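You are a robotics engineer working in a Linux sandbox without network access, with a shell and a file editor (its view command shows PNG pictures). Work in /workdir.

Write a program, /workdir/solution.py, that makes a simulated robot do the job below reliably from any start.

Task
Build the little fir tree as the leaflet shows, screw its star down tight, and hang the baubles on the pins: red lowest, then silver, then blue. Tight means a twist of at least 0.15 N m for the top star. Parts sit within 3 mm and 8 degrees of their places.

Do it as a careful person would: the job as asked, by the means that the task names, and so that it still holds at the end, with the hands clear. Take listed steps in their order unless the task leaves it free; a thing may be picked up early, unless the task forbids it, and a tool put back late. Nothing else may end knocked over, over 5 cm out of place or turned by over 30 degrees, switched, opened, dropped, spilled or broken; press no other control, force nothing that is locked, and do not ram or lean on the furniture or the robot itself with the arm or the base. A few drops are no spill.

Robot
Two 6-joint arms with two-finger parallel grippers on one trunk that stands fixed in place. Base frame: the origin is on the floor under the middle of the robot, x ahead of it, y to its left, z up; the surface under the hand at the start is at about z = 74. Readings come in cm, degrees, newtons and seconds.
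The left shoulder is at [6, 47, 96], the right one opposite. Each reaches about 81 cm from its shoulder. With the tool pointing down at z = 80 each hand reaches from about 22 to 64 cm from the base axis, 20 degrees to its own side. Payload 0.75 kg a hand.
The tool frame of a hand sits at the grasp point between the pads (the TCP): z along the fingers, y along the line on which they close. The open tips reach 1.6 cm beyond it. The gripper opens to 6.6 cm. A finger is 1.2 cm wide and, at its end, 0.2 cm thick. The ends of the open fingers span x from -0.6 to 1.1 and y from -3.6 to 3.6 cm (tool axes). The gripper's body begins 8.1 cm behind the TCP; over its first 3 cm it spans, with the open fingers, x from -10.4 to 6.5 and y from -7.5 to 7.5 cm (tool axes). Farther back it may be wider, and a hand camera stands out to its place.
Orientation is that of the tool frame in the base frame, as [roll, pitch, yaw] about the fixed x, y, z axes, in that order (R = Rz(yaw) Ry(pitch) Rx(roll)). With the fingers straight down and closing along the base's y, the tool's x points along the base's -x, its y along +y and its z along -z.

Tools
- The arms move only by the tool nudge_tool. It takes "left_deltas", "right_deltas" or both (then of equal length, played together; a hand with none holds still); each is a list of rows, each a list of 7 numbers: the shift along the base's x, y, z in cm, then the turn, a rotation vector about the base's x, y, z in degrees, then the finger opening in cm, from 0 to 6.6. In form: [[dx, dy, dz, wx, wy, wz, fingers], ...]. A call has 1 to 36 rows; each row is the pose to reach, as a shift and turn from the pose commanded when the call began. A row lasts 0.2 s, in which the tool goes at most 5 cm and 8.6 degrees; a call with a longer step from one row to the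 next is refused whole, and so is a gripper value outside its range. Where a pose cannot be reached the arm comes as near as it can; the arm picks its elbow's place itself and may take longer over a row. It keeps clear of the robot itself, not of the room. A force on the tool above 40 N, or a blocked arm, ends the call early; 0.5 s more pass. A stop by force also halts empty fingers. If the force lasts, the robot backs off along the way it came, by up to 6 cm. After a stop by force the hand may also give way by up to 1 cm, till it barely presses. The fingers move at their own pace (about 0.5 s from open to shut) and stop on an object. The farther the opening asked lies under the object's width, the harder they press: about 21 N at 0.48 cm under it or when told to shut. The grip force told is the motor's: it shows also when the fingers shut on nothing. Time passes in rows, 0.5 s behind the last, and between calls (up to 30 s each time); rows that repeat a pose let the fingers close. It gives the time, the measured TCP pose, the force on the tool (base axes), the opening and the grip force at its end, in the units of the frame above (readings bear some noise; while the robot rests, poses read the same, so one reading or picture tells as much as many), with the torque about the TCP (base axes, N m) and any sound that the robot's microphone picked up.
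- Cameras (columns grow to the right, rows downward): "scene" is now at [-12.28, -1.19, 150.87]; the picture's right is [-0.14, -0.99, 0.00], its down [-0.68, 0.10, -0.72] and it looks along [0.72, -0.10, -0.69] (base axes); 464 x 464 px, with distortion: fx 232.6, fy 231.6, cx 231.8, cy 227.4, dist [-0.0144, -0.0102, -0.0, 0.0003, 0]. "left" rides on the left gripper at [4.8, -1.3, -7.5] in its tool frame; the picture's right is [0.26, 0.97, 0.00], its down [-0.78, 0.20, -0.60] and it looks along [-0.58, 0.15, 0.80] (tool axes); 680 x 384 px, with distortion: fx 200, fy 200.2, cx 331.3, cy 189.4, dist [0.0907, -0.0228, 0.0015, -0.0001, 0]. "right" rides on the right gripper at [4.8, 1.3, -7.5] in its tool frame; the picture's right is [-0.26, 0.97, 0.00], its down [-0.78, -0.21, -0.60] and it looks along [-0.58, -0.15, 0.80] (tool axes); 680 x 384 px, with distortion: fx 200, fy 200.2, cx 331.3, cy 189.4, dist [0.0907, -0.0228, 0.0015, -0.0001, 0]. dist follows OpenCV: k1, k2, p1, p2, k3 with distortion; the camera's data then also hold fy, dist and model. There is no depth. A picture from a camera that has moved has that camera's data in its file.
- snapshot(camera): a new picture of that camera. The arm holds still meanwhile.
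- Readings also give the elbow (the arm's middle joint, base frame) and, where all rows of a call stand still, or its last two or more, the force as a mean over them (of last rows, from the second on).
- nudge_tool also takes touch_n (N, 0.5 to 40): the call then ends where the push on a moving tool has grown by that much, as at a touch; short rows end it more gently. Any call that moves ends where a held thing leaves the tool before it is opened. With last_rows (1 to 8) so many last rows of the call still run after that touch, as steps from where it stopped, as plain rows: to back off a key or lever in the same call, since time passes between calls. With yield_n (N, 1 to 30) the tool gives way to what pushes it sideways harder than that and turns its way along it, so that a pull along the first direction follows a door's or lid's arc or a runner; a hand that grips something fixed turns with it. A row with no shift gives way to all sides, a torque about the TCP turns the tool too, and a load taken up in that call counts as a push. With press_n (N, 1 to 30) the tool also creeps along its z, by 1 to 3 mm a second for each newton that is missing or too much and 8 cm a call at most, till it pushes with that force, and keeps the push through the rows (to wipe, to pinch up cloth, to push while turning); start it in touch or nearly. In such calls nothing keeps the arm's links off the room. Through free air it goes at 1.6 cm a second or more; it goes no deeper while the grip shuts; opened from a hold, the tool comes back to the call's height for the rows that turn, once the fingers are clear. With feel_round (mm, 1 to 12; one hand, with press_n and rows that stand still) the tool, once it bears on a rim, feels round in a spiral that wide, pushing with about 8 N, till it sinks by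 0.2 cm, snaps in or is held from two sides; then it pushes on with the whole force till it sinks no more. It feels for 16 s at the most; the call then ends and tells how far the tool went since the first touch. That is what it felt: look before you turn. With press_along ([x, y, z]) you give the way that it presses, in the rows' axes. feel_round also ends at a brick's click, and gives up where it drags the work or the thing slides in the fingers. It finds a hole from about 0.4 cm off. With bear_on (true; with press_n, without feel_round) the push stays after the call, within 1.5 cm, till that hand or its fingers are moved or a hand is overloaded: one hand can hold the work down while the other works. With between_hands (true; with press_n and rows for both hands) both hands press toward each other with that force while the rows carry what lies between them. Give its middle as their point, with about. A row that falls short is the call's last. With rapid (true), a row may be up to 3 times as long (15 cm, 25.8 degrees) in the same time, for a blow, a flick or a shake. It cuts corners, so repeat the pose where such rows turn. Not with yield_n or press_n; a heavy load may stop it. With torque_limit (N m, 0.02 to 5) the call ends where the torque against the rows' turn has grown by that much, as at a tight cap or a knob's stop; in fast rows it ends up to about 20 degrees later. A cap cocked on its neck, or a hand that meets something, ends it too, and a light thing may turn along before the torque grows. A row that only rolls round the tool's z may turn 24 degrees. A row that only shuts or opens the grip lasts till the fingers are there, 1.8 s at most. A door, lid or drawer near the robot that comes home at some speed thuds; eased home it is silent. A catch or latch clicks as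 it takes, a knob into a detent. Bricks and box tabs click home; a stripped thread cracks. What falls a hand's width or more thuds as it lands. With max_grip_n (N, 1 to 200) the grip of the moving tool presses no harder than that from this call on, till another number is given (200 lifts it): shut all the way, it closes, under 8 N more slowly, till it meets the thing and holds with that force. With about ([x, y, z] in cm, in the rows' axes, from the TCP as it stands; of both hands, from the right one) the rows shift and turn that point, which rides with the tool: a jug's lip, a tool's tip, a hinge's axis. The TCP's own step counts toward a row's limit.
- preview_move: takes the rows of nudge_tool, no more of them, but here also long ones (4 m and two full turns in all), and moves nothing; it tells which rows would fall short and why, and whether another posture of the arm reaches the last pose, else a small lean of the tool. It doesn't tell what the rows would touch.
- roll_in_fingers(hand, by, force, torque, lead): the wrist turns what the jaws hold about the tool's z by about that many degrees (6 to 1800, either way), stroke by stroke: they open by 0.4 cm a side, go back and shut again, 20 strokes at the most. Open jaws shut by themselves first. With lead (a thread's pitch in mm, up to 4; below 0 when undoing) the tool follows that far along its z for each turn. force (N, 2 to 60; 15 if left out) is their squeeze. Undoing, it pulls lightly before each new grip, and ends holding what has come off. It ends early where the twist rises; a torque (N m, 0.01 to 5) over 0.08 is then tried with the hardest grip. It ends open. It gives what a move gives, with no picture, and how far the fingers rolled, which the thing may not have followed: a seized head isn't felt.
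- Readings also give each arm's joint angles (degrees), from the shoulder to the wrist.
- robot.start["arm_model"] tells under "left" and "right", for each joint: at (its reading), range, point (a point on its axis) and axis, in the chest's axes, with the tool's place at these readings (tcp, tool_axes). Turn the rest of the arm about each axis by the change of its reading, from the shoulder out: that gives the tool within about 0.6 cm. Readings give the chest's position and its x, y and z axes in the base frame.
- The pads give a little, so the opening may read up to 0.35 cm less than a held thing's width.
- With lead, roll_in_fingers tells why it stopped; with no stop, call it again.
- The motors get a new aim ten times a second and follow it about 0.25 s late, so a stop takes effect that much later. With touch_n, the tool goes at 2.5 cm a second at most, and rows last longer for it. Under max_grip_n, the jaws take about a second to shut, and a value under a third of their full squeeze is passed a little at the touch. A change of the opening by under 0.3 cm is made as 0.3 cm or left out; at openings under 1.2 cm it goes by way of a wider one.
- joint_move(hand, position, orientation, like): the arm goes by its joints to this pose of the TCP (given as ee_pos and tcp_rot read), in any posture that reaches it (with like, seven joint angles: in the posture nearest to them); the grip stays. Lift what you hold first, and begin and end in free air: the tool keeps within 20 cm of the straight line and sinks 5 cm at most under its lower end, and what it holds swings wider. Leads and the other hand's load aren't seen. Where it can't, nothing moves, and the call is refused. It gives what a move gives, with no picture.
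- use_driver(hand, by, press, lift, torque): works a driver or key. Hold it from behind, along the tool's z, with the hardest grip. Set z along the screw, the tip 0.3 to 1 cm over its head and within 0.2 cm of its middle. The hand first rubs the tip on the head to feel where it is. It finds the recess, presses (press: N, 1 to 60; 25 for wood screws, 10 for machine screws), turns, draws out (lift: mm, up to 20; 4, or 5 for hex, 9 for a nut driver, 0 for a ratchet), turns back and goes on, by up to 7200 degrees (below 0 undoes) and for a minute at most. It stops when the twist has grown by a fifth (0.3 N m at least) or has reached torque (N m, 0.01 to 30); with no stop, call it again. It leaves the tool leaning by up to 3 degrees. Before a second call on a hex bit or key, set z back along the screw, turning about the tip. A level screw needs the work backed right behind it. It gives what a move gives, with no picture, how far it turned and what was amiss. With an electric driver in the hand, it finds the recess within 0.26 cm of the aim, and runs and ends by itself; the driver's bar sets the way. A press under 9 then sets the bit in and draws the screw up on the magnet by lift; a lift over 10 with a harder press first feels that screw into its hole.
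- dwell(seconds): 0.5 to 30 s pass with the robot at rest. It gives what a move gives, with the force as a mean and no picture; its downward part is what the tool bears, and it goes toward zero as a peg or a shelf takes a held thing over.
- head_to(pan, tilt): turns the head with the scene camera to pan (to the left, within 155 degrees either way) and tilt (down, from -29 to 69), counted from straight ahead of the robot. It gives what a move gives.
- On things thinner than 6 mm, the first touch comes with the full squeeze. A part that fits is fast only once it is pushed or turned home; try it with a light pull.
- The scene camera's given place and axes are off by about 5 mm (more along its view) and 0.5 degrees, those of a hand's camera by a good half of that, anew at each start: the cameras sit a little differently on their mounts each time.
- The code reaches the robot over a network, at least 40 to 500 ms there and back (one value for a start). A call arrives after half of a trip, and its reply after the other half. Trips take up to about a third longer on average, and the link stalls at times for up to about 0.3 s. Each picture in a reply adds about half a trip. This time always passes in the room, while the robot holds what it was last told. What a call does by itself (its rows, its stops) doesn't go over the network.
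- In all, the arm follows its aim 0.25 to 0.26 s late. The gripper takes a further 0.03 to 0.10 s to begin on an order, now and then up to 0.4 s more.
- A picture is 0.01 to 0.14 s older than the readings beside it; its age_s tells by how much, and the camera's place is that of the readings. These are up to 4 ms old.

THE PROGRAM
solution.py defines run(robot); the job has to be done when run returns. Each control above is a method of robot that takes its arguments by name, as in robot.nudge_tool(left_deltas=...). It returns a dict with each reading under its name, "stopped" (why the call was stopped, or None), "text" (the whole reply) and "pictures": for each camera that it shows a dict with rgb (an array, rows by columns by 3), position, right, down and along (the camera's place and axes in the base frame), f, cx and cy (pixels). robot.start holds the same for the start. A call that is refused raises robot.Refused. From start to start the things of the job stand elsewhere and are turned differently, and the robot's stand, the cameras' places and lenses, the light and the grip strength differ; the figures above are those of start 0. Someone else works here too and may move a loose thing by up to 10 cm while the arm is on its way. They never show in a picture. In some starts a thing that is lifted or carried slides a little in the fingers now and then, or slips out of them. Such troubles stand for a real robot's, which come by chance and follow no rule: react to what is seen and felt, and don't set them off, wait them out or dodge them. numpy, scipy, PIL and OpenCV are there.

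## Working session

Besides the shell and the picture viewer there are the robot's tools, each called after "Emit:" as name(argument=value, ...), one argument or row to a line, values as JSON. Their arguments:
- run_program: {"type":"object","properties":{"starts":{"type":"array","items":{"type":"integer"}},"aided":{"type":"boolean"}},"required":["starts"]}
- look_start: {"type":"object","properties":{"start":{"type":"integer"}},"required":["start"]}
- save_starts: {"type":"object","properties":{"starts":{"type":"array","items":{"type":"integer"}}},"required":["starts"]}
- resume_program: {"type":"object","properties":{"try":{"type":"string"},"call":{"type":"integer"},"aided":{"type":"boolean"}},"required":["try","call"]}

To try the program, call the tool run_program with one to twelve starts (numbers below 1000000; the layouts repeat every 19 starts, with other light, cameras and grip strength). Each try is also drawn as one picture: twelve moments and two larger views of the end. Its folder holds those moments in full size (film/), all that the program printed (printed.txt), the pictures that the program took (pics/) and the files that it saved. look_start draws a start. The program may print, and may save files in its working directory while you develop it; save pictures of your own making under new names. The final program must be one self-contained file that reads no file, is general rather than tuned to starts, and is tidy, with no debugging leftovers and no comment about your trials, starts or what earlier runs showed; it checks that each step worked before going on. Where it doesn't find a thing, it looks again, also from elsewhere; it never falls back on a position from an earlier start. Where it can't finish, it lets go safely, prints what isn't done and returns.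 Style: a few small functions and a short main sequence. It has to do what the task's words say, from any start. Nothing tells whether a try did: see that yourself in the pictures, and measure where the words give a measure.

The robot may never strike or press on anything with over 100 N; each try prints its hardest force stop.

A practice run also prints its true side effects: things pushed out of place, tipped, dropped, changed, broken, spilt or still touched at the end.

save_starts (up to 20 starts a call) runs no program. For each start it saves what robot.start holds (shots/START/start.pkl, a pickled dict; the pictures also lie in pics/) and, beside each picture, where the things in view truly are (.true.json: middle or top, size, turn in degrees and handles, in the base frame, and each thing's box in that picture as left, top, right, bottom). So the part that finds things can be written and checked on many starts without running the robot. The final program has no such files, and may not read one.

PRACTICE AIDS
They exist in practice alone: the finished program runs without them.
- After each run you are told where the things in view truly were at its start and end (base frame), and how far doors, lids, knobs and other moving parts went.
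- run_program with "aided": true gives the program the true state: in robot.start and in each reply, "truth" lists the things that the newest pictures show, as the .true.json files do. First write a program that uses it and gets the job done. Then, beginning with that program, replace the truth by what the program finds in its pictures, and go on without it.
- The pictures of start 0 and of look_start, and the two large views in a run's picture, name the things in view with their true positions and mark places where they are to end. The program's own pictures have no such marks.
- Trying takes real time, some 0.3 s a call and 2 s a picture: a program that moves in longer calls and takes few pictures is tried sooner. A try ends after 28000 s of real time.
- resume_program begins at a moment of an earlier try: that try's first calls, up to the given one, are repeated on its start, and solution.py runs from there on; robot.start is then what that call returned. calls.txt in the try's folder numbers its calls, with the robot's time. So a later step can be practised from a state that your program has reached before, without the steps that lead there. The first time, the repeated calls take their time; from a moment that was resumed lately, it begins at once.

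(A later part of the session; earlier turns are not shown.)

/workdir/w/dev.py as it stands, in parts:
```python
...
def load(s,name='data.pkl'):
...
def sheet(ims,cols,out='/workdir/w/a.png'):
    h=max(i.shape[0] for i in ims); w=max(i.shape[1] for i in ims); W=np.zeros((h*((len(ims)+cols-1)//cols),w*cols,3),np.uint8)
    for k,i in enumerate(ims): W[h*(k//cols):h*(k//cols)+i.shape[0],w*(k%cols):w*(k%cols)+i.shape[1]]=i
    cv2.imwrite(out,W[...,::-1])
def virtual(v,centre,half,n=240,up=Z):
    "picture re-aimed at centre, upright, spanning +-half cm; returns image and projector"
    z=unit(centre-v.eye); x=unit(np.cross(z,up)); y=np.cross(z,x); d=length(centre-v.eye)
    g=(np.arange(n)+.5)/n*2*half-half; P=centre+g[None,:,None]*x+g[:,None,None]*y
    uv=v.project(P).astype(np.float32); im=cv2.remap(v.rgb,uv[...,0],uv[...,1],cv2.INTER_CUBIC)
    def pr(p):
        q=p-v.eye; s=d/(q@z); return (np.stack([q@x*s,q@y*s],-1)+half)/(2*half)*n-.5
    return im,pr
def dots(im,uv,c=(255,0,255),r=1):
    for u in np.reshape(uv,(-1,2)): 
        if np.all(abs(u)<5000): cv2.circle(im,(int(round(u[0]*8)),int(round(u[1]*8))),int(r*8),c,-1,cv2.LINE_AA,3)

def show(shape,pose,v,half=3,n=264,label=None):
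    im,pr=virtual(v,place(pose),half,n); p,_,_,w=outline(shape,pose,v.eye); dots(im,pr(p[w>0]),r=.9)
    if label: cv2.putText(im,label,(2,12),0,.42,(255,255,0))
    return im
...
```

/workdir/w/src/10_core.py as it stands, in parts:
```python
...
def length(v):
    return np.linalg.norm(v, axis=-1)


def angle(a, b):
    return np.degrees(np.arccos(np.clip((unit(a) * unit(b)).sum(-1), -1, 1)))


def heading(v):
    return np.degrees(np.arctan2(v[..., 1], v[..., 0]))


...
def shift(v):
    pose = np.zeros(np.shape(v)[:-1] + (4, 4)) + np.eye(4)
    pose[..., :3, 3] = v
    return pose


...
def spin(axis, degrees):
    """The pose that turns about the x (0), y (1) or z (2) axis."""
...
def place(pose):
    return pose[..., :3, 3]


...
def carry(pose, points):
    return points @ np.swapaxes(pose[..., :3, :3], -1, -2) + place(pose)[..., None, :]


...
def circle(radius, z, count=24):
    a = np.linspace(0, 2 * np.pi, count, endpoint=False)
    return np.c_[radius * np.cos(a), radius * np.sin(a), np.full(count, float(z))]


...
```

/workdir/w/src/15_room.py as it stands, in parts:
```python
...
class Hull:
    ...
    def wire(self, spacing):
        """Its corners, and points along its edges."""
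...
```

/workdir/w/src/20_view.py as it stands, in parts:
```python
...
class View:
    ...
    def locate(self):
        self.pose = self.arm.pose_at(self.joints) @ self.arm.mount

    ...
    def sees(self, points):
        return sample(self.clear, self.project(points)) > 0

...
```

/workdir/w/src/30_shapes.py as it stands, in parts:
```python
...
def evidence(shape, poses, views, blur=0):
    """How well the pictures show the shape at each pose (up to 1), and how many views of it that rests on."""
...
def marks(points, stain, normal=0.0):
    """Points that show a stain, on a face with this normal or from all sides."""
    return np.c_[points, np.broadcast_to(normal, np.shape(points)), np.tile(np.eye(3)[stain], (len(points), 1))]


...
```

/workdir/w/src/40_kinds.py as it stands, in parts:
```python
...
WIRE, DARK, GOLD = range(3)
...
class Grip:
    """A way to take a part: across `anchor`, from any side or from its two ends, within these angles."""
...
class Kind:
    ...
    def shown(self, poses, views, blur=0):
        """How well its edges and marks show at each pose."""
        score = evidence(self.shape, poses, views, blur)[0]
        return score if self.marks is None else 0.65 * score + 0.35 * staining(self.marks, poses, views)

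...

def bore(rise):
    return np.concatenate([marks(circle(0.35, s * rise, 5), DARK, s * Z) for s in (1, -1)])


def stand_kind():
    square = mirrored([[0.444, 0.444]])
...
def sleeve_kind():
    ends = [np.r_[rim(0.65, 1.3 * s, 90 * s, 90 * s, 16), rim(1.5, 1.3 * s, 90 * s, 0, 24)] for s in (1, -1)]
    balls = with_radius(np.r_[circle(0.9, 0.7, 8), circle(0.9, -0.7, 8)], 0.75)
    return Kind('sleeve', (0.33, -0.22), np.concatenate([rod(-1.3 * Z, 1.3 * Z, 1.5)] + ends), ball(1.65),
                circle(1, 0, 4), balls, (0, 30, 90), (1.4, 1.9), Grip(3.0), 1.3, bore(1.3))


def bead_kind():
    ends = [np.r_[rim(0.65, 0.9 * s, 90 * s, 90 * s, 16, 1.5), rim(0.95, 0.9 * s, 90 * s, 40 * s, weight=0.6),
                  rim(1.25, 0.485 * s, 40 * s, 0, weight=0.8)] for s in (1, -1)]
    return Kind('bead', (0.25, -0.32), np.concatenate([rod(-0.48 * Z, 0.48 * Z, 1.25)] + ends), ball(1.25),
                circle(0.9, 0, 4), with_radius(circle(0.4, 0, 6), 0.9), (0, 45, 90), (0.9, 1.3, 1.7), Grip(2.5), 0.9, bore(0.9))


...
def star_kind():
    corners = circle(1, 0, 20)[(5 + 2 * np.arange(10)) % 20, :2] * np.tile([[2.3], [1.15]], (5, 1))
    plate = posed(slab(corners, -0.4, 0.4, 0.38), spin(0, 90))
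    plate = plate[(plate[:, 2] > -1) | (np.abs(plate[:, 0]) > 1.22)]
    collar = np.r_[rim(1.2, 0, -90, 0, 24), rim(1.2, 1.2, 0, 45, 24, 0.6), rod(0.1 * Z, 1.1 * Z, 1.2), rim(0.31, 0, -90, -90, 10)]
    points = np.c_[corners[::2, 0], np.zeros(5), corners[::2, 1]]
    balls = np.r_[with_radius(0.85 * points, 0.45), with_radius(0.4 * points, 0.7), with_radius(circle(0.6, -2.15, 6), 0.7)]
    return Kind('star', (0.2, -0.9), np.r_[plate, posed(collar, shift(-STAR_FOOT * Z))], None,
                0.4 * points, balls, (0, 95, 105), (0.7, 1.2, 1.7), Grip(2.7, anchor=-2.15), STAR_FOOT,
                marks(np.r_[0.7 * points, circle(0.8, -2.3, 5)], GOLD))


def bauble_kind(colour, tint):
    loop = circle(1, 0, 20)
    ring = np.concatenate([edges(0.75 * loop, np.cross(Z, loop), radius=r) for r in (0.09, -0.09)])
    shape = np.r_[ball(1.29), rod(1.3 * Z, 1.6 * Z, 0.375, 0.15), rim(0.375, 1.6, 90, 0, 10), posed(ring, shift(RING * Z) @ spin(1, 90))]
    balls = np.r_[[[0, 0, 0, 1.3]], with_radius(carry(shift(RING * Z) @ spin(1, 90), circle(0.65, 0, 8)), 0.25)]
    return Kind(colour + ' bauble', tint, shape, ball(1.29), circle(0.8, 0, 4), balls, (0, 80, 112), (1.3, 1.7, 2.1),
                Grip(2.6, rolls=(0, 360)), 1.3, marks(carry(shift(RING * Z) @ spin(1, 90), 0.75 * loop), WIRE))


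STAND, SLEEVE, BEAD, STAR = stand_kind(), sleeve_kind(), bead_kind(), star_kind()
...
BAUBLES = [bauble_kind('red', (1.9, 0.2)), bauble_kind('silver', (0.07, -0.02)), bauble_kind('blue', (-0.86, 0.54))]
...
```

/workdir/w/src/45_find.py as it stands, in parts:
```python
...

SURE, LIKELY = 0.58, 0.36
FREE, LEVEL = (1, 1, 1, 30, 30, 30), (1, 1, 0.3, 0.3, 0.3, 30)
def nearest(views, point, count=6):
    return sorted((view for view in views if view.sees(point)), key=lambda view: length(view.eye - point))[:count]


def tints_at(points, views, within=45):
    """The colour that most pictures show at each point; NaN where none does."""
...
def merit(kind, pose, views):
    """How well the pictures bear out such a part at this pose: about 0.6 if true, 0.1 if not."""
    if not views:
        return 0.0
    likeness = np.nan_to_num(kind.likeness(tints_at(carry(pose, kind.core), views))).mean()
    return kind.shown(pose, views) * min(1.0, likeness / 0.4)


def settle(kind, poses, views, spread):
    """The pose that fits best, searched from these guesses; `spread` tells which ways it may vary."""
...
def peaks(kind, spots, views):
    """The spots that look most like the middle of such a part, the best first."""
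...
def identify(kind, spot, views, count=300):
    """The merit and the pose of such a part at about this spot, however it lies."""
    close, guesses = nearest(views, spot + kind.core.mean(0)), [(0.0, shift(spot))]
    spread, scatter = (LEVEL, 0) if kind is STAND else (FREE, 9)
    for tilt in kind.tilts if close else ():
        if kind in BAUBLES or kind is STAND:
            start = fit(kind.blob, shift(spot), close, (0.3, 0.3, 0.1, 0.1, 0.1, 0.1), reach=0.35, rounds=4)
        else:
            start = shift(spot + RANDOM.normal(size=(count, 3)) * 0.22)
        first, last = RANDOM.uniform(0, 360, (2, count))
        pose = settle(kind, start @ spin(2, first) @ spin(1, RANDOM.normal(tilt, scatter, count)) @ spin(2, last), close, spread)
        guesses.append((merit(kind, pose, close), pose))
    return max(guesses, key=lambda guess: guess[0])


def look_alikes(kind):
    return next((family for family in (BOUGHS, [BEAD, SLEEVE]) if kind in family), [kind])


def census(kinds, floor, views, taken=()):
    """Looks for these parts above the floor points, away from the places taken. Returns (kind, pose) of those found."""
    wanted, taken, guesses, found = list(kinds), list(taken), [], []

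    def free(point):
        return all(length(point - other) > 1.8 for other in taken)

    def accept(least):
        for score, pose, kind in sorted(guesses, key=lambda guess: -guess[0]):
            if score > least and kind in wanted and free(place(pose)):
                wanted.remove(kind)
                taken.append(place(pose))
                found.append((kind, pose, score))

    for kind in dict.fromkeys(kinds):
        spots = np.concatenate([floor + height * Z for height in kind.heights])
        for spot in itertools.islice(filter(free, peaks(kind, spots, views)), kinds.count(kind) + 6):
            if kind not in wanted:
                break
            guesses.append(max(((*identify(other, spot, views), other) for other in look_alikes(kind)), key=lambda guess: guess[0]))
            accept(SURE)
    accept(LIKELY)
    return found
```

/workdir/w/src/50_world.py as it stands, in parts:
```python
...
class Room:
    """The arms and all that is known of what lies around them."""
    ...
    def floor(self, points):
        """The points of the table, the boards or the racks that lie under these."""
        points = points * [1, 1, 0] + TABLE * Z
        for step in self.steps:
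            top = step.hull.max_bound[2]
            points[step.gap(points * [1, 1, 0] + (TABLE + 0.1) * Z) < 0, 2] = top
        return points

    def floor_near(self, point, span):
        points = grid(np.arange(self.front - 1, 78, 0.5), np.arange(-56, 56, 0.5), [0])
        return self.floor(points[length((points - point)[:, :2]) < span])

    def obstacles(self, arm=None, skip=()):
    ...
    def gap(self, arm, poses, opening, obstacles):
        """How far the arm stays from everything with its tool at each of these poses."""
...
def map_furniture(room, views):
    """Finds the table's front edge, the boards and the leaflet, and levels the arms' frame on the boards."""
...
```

View /workdir/w/a.png

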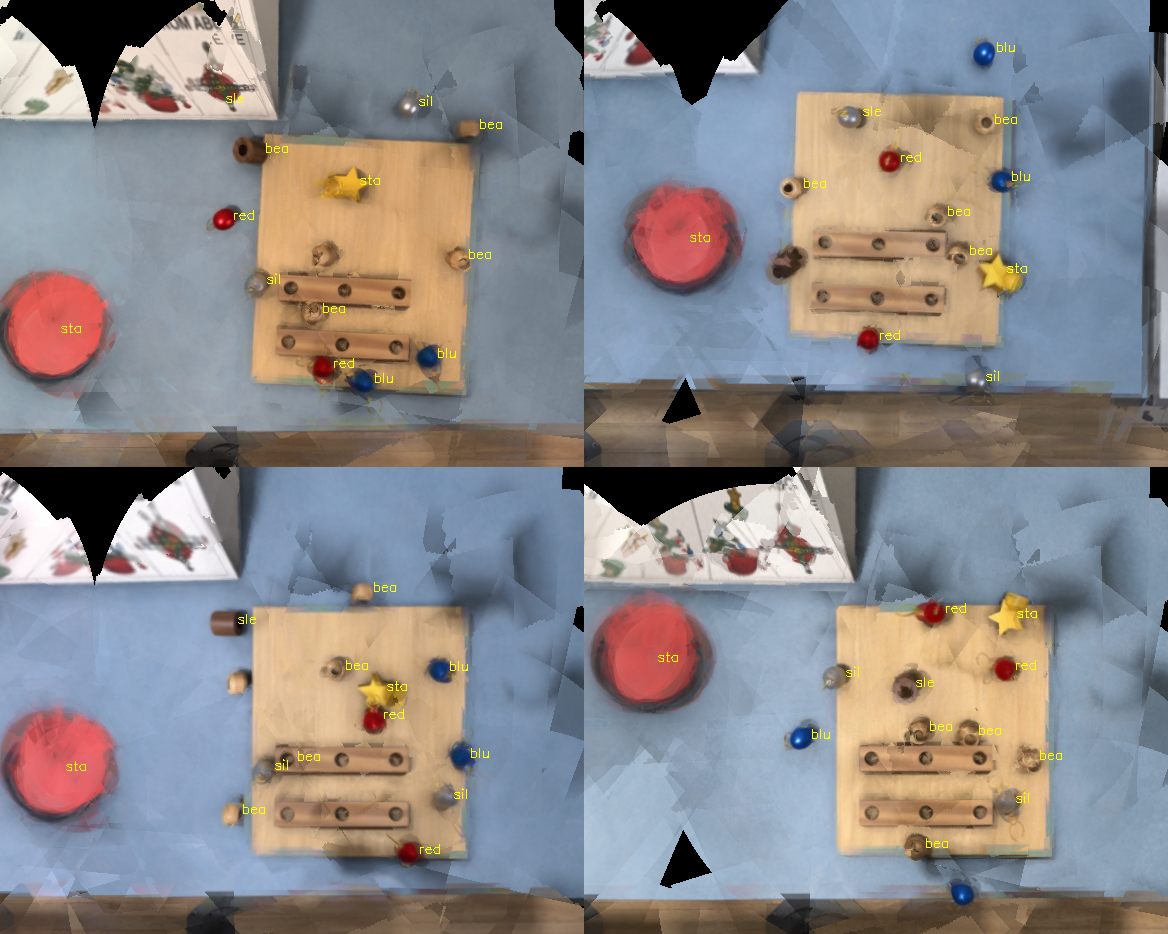

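```bash
cd /workdir && python - <<'E'
p='/workdir/w/src/45_find.py'; s=open(p).read()
s=s.replace("    return kind.shown(pose, views) * min(1.0, likeness / 0.4)","    return min(kind.shown(pose, views), evidence(kind.shape, pose, views)[0] + 0.08) * min(1.0, likeness / 0.4)")
s=s.replace("    close, guesses = nearest(views, spot + kind.core.mean(0)), [(0.0, shift(spot))]\n","    close, poses = nearest(views, spot + kind.core.mean(0)), []\n    if not close:\n        return 0.0, shift(spot)\n")
s=s.replace("kind.tilts if close else ():","kind.tilts:")
s=s.replace('''        pose = settle(kind, start @ spin(2, first) @ spin(1, RANDOM.normal(tilt, scatter, count)) @ spin(2, last), close, spread)
        guesses.append((merit(kind, pose, close), pose))
    return max(guesses, key=lambda guess: guess[0])
''','''        poses.append(settle(kind, start @ spin(2, first) @ spin(1, RANDOM.normal(tilt, scatter, count)) @ spin(2, last), close, spread))
    pose = poses[kind.shown(np.array(poses), close).argmax()]
    return merit(kind, pose, close), pose
''')
s=s.replace("kinds.count(kind) + 6","kinds.count(kind) + 10").replace("SURE, LIKELY = 0.58, 0.36","SURE, LIKELY = 0.55, 0.35")
open(p,'w').write(s)
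p='/workdir/w/src/40_kinds.py'; s=open(p).read()
s=s.replace("(1.4, 1.9), Grip(3.0), 1.3, bore(1.3))","(1.3, 1.7, 2.1), Grip(3.0), 1.3)")
s=s.replace('''def bore(rise):
    return np.concatenate([marks(circle(0.35, s * rise, 5), DARK, s * Z) for s in (1, -1)])


''','').replace("0.9, bore(0.9))","0.9,\n                np.concatenate([marks(circle(0.35, 0.9 * s, 5), DARK, s * Z) for s in (1, -1)]))")
open(p,'w').write(s)
p='/workdir/w/src/50_world.py'; s=open(p).read()
s=s.replace('''        return self.floor(points[length((points - point)[:, :2]) < span])
''','''        points = self.floor(points[length((points - point)[:, :2]) < span])
        return points[np.min([solid.gap(points + Z) for solid in self.solids], 0) > 0]
''')
open(p,'w').write(s)
E
export OMP_NUM_THREADS=1 OPENBLAS_NUM_THREADS=1; (python w/t2.py 0 1 2 3 4 5 6 7 8 9 > w/o1.txt &  python w/t2.py 10 11 12 13 14 15 16 17 18 > w/o2.txt; wait); cat w/o1.txt w/o2.txt
```

```text
0 18 40s 74.01 [0.1  0.06] sta61 yaw-0.2 lon57 sho64 sho68 med64 lon64 red59 blu61 bea72 bea72 bea66 sle56 bea64 sta54 red50 sil49 sil46 blu45
1 18 36s 74.02 [0.04 0.14] sta58 yaw-0.4 sho73 sho72 lon69 lon71 med68 sta74 sil57 bea74 bea69 bea67 bea64 sle72 red52 blu52 red50 blu49[spacer be 5.9 0/1] sil44
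2 17 54s 73.98 [0.15 0.04] sta64 yaw0.2 sho76 sho72 lon67 med72 lon71 sta67 red60 blu64 blu57 bea81 bea75 bea66 red55 sil53 bea53 sil46
3 18 34s 74.03 [-0.   -0.04] sta60 yaw0.2 lon68 sho72 sho72 med69 lon71 sta64 bea80 bea69 bea67 bea74 sle68 red54 red54 blu53 blu48[blue ring 5.5 0/1] sil48 sil45
4 18 43s 73.99 [-0.11  0.04] sta62 yaw0.7 sho75 lon67 lon73 sho72 med69 sta68 red59 bea73 bea75 bea60 sle77 red54 blu53 blu51 bea50 sil49 sil42
5 18 39s 74.04 [0.04 0.17] sta61 yaw-1.4 sho72 lon73 lon67 sho73 med72 red64 blu58 bea71 bea65 bea69 bea66 sle63 blu55 red51 sil51 sta49 sil40
6 18 36s 73.97 [ 0.03 -0.04] sta59 yaw-0.6 lon67 sho72 med66 sho72 lon70 sta62 red55 blu60 bea82 bea75 bea76 bea75 sle76 red51 sil46 sil45 blu43[blue ring 9.7 0/114]
7 18 39s 74.01 [-0.25  0.07] sta56 yaw-1.4 sho68 sho70 lon62 lon64 med66 bea80 bea55 bea69 bea71 sle75 red54 blu52 red52 blu50 sil49 sil45 sta42
8 18 38s 74.0 [0.3  0.23] sta57 yaw0.9 lon63 sho67 med66 sho68 lon63 sta66 bea79 bea75 bea70 bea66 sle76 blu53 red52 blu51[silver ri 5.5 0/1] red49 sil46 sil44
9 18 36s 74.04 [0.16 0.04] sta57 yaw2.2 sho70 med66 lon66 lon70 sho73 sta65 red58 bea73 bea70 bea68 bea68 sle76 red54 blu54 blu50 sil43 sil37
10 18 37s 74.03 [-0.11  0.08] sta57 yaw-0.4 sho69 lon63 med62 lon64 sho63 sta69 red57 red55 blu56 bea81 bea67 sle75 bea67 bea69 blu52[silver ri 4.7 0/1] sil43 sil42
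11 18 52s 74.05 [0.24 0.06] sta53 yaw-1.8 sho62 sho58 lon58 med59 lon53 sta64 blu61[blue ring 8.0 0/0] bea80 bea73 bea69 bea63 sle65 red55 blu54 red51 sil48 sil48
12 18 33s 74.02 [0.01 0.12] sta58 yaw4.8 med66 sho69 lon62 lon65 sho68 sta68 red55 red56 blu58 blu58[red ring  8.7 0/0] bea69 bea66 bea69 bea67 sle74 sil40 sil37
13 18 33s 73.97 [ 0.08 -0.01] sta62 yaw2.4 lon66 med67 sho68 lon67 sho71 sta65 red62 red61 blu62 bea71 bea73 bea69 bea69 sle61 sil50 sil46 blu44[spacer be 7.9 0/100]
14 18 34s 74.0 [ 0.06 -0.02] sta59 yaw-0.3 sho74 lon68 sho69 med66 lon67 sta69 red59 bea76 bea73 bea70 bea74 sle72 blu52[silver ri 7.9 108/1] blu50 sil48 red47 sil41
15 17 39s 73.99 [0.05 0.05] sta59 yaw-0.1 sho71 med69 sho68 lon71 lon65 sta66 red62 red58 bea74 bea73 bea72 bea68 sle73 blu49 sil49 sil47
16 18 36s 73.99 [ 0.12 -0.04] sta59 yaw-0.8 lon67 sho72 med70 sho76 lon72 sta59 red59 bea78 bea73 bea67 sle64 bea66 blu54 blu52[spacer be 10.7 0/104] red47 sil44 sil38
17 17 39s 74.0 [-0.02 -0.03] sho71 lon66 sho73 lon69 med64 sta63 red57 red57 sil56 blu60 blu58[spacer be 9.0 180/1] bea76 bea75 bea79 bea77 sle71 sil53
18 18 46s 73.99 [-0.13  0.08] sta60 yaw1.0 sho71 sho68 med68 lon66 lon68 sta60 red56 bea69 sle73 bea55 bea54 blu54[silver ri 5.4 0/2] bea53 blu47 sil47 sil43 red36
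```

```bash
cd /workdir && python - <<'E'
p='/workdir/w/src/45_find.py'; s=open(p).read()
s=s.replace('''        first, last = RANDOM.uniform(0, 360, (2, count))
''','''        first, last = RANDOM.uniform(0, 360, (2, count))
        if kind is STAR and tilt > 90:
            last = RANDOM.normal(90, 12, count)
''')
open(p,'w').write(s)
p='/workdir/w/src/40_kinds.py'; s=open(p).read()
s=s.replace("(0, 95, 105)","(0, 90, 92, 102)")
open(p,'w').write(s)
E
cat > w/t3.py <<'E'
exec(open('/workdir/w/dev.py').read()); ims=[]
for s,kind,c in ((2,SLEEVE,[58,-18,75.8]),(15,BAUBLES[2],[24.7,-33.3,75.3])):
    D,arms,views=load(s); views=[v for v in views if v.tag in('survey','post')]
    room=Room(arms[0].robot); room.arms=arms; map_furniture(room,views); c=np.array(c); print(room.front)
    fl=room.floor_near(c,5); sp=np.concatenate([fl+h*Z for h in kind.heights])
    for p in itertools.islice(peaks(kind,sp,views),2):
        vs=nearest(views,p)
        for k in look_alikes(kind):
            e,T=identify(k,p,views); print(k.name,p,e,place(T),angle(T[:3,2],Z),evidence(k.shape,T,vs),tints_at(carry(T,k.core),vs).mean(0)); ims+=[show(k.shape,T,v,3.5,200) for v in vs]
sheet(ims,6)
E
python w/t3.py
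```

```text
24.5
bead [ 55.  -21.   76.1] 0.23303738975126037 [ 55.25 -20.49  76.33] 67.39599205543804 (np.float64(0.25922996266879866), np.float64(3.4139145163104985)) [ 0.24 -0.33]
sleeve [ 55.  -21.   76.1] 0.16005750592097517 [ 55.5  -20.81  75.57] 23.225065073405574 (np.float64(0.16005750592097517), np.float64(4.692498615299384)) [ 0.24 -0.34]
bead [ 58.5 -20.5  76.9] 0.2670103925068051 [ 59.04 -19.79  76.56] 58.74877210703009 (np.float64(0.18701039250680507), np.float64(3.803727057829542)) [ 0.19 -0.15]
sleeve [ 58.5 -20.5  76.9] 0.24949082533747907 [ 58.28 -19.92  76.93] 105.36307964370278 (np.float64(0.24949082533747907), np.float64(4.374780774282345)) [ 0.33 -0.34]
24.5
blue bauble [ 24.5 -33.5  75.3] 0.35720813671411006 [ 24.66 -33.43  75.26] 91.32662806797875 (np.float64(0.5161011640805907), np.float64(4.236290721268226)) [-0.81  0.58]
```

View /workdir/w/a.png

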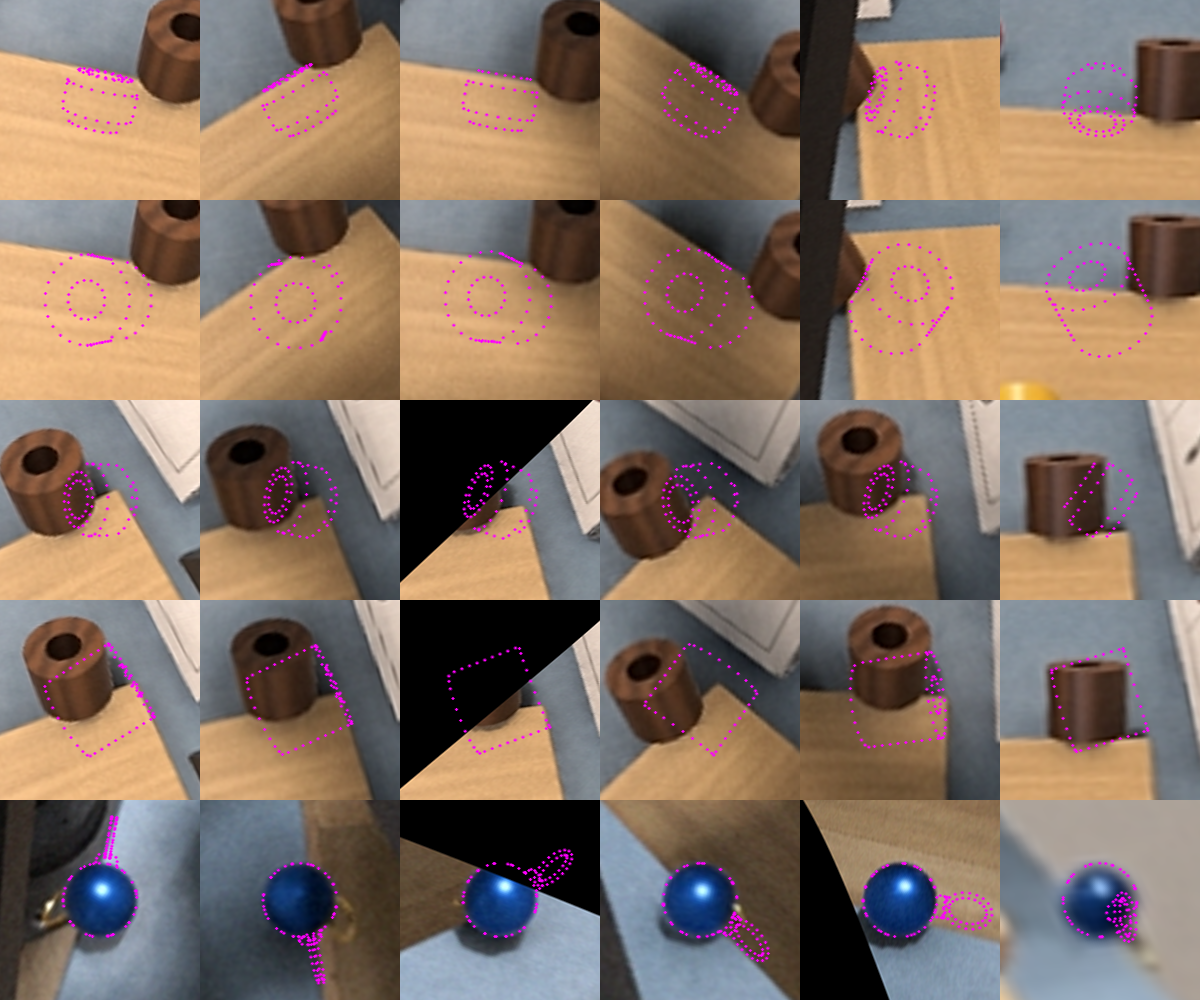

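```bash
cd /workdir && sed -i 's/(0, 80, 112)/(0, 80, 112, 140)/' w/src/40_kinds.py && cat > w/t3.py <<'E'
exec(open('/workdir/w/dev.py').read()); ims=[]
for s in range(19):
    D,arms,views=load(s); views=[v for v in views if v.tag in('survey','post')]; G=pickle.load(open(f'w/found{s}.pkl','rb'))
    for a in arms: a.level=G['level']
    for v in views: v.locate()
    sl=[T for n,T in G['F'] if n=='sleeve']; T=sl[0] if sl else shift([57.9,-18.1,75.8])
    print(s,place(G['lf']),heading(G['lf'][:3,0]),tints_at(carry(T,SLEEVE.core),nearest(views,place(T))).mean(0),[tints_at(carry(T,BEAD.core),nearest(views,place(T))).mean(0) for n,T in G['F'] if n=='bead'][:1])
    c=place(G['lf'])+[5,0,10]; v=max([v for v in views if v.sees(c) and length(v.eye-c)>25],key=lambda v:v.sees(G['solids'][-1].wire(2)).sum()-length(v.eye-c)*.3)
    im,pr=virtual(v,c,38,310); dots(im,pr(G['solids'][-1].wire(1.5)),r=.8); ims.append(im)
sheet(ims,5)
E
python w/t3.py
```

```text
0 [62.  -8.9 74.8] -2.0 [ 0.31 -0.19] [array([ 0.23, -0.28], dtype=float32)]
1 [61.5 -1.1 74.8] 2.0 [ 0.31 -0.17] [array([ 0.24, -0.25], dtype=float32)]
2 [49.5  1.4 74.8] 2.0 [ 0.4  -0.31] [array([ 0.3 , -0.37], dtype=float32)]
3 [60.5 14.6 74.8] -2.0 [ 0.3 -0.2] [array([ 0.23, -0.31], dtype=float32)]
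4 [65.5  6.9 74.8] 2.0 [ 0.29 -0.13] [array([ 0.22, -0.29], dtype=float32)]
5 [61.5 -0.1 74.8] 2.0 [ 0.21 -0.12] [array([ 0.26, -0.35], dtype=float32)]
6 [62.5 -1.6 74.8] 2.0 [ 0.39 -0.31] [array([ 0.24, -0.31], dtype=float32)]
7 [61.   2.1 74.8] -2.0 [ 0.34 -0.19] [array([ 0.24, -0.26], dtype=float32)]
8 [61.5 -1.4 74.8] -2.0 [ 0.34 -0.17] [array([ 0.21, -0.22], dtype=float32)]
9 [66.5 13.6 74.8] -2.0 [ 0.3 -0.2] [array([ 0.27, -0.32], dtype=float32)]
10 [61.   4.1 74.8] -2.0 [ 0.34 -0.24] [array([ 0.23, -0.27], dtype=float32)]
11 [61.5 -2.4 74.8] -2.0 [ 0.22 -0.08] [array([ 0.2 , -0.25], dtype=float32)]
12 [62.   4.4 74.8] 2.0 [ 0.33 -0.24] [array([ 0.23, -0.27], dtype=float32)]
13 [61.5 10.9 74.8] 2.0 [ 0.28 -0.17] [array([ 0.24, -0.3 ], dtype=float32)]
14 [62.   3.6 74.8] -2.0 [ 0.32 -0.18] [array([ 0.27, -0.32], dtype=float32)]
15 [61.5  1.1 74.8] -2.0 [ 0.25 -0.14] [array([ 0.26, -0.35], dtype=float32)]
16 [62.5 -1.1 74.8] 2.0 [ 0.23 -0.07] [array([ 0.25, -0.28], dtype=float32)]
17 [67.55 12.48 74.8 ] 10.0 [ 0.29 -0.09] [array([ 0.24, -0.28], dtype=float32)]
18 [61.5  4.9 74.8] 2.0 [ 0.3  -0.14] [array([ 0.23, -0.26], dtype=float32)]
```

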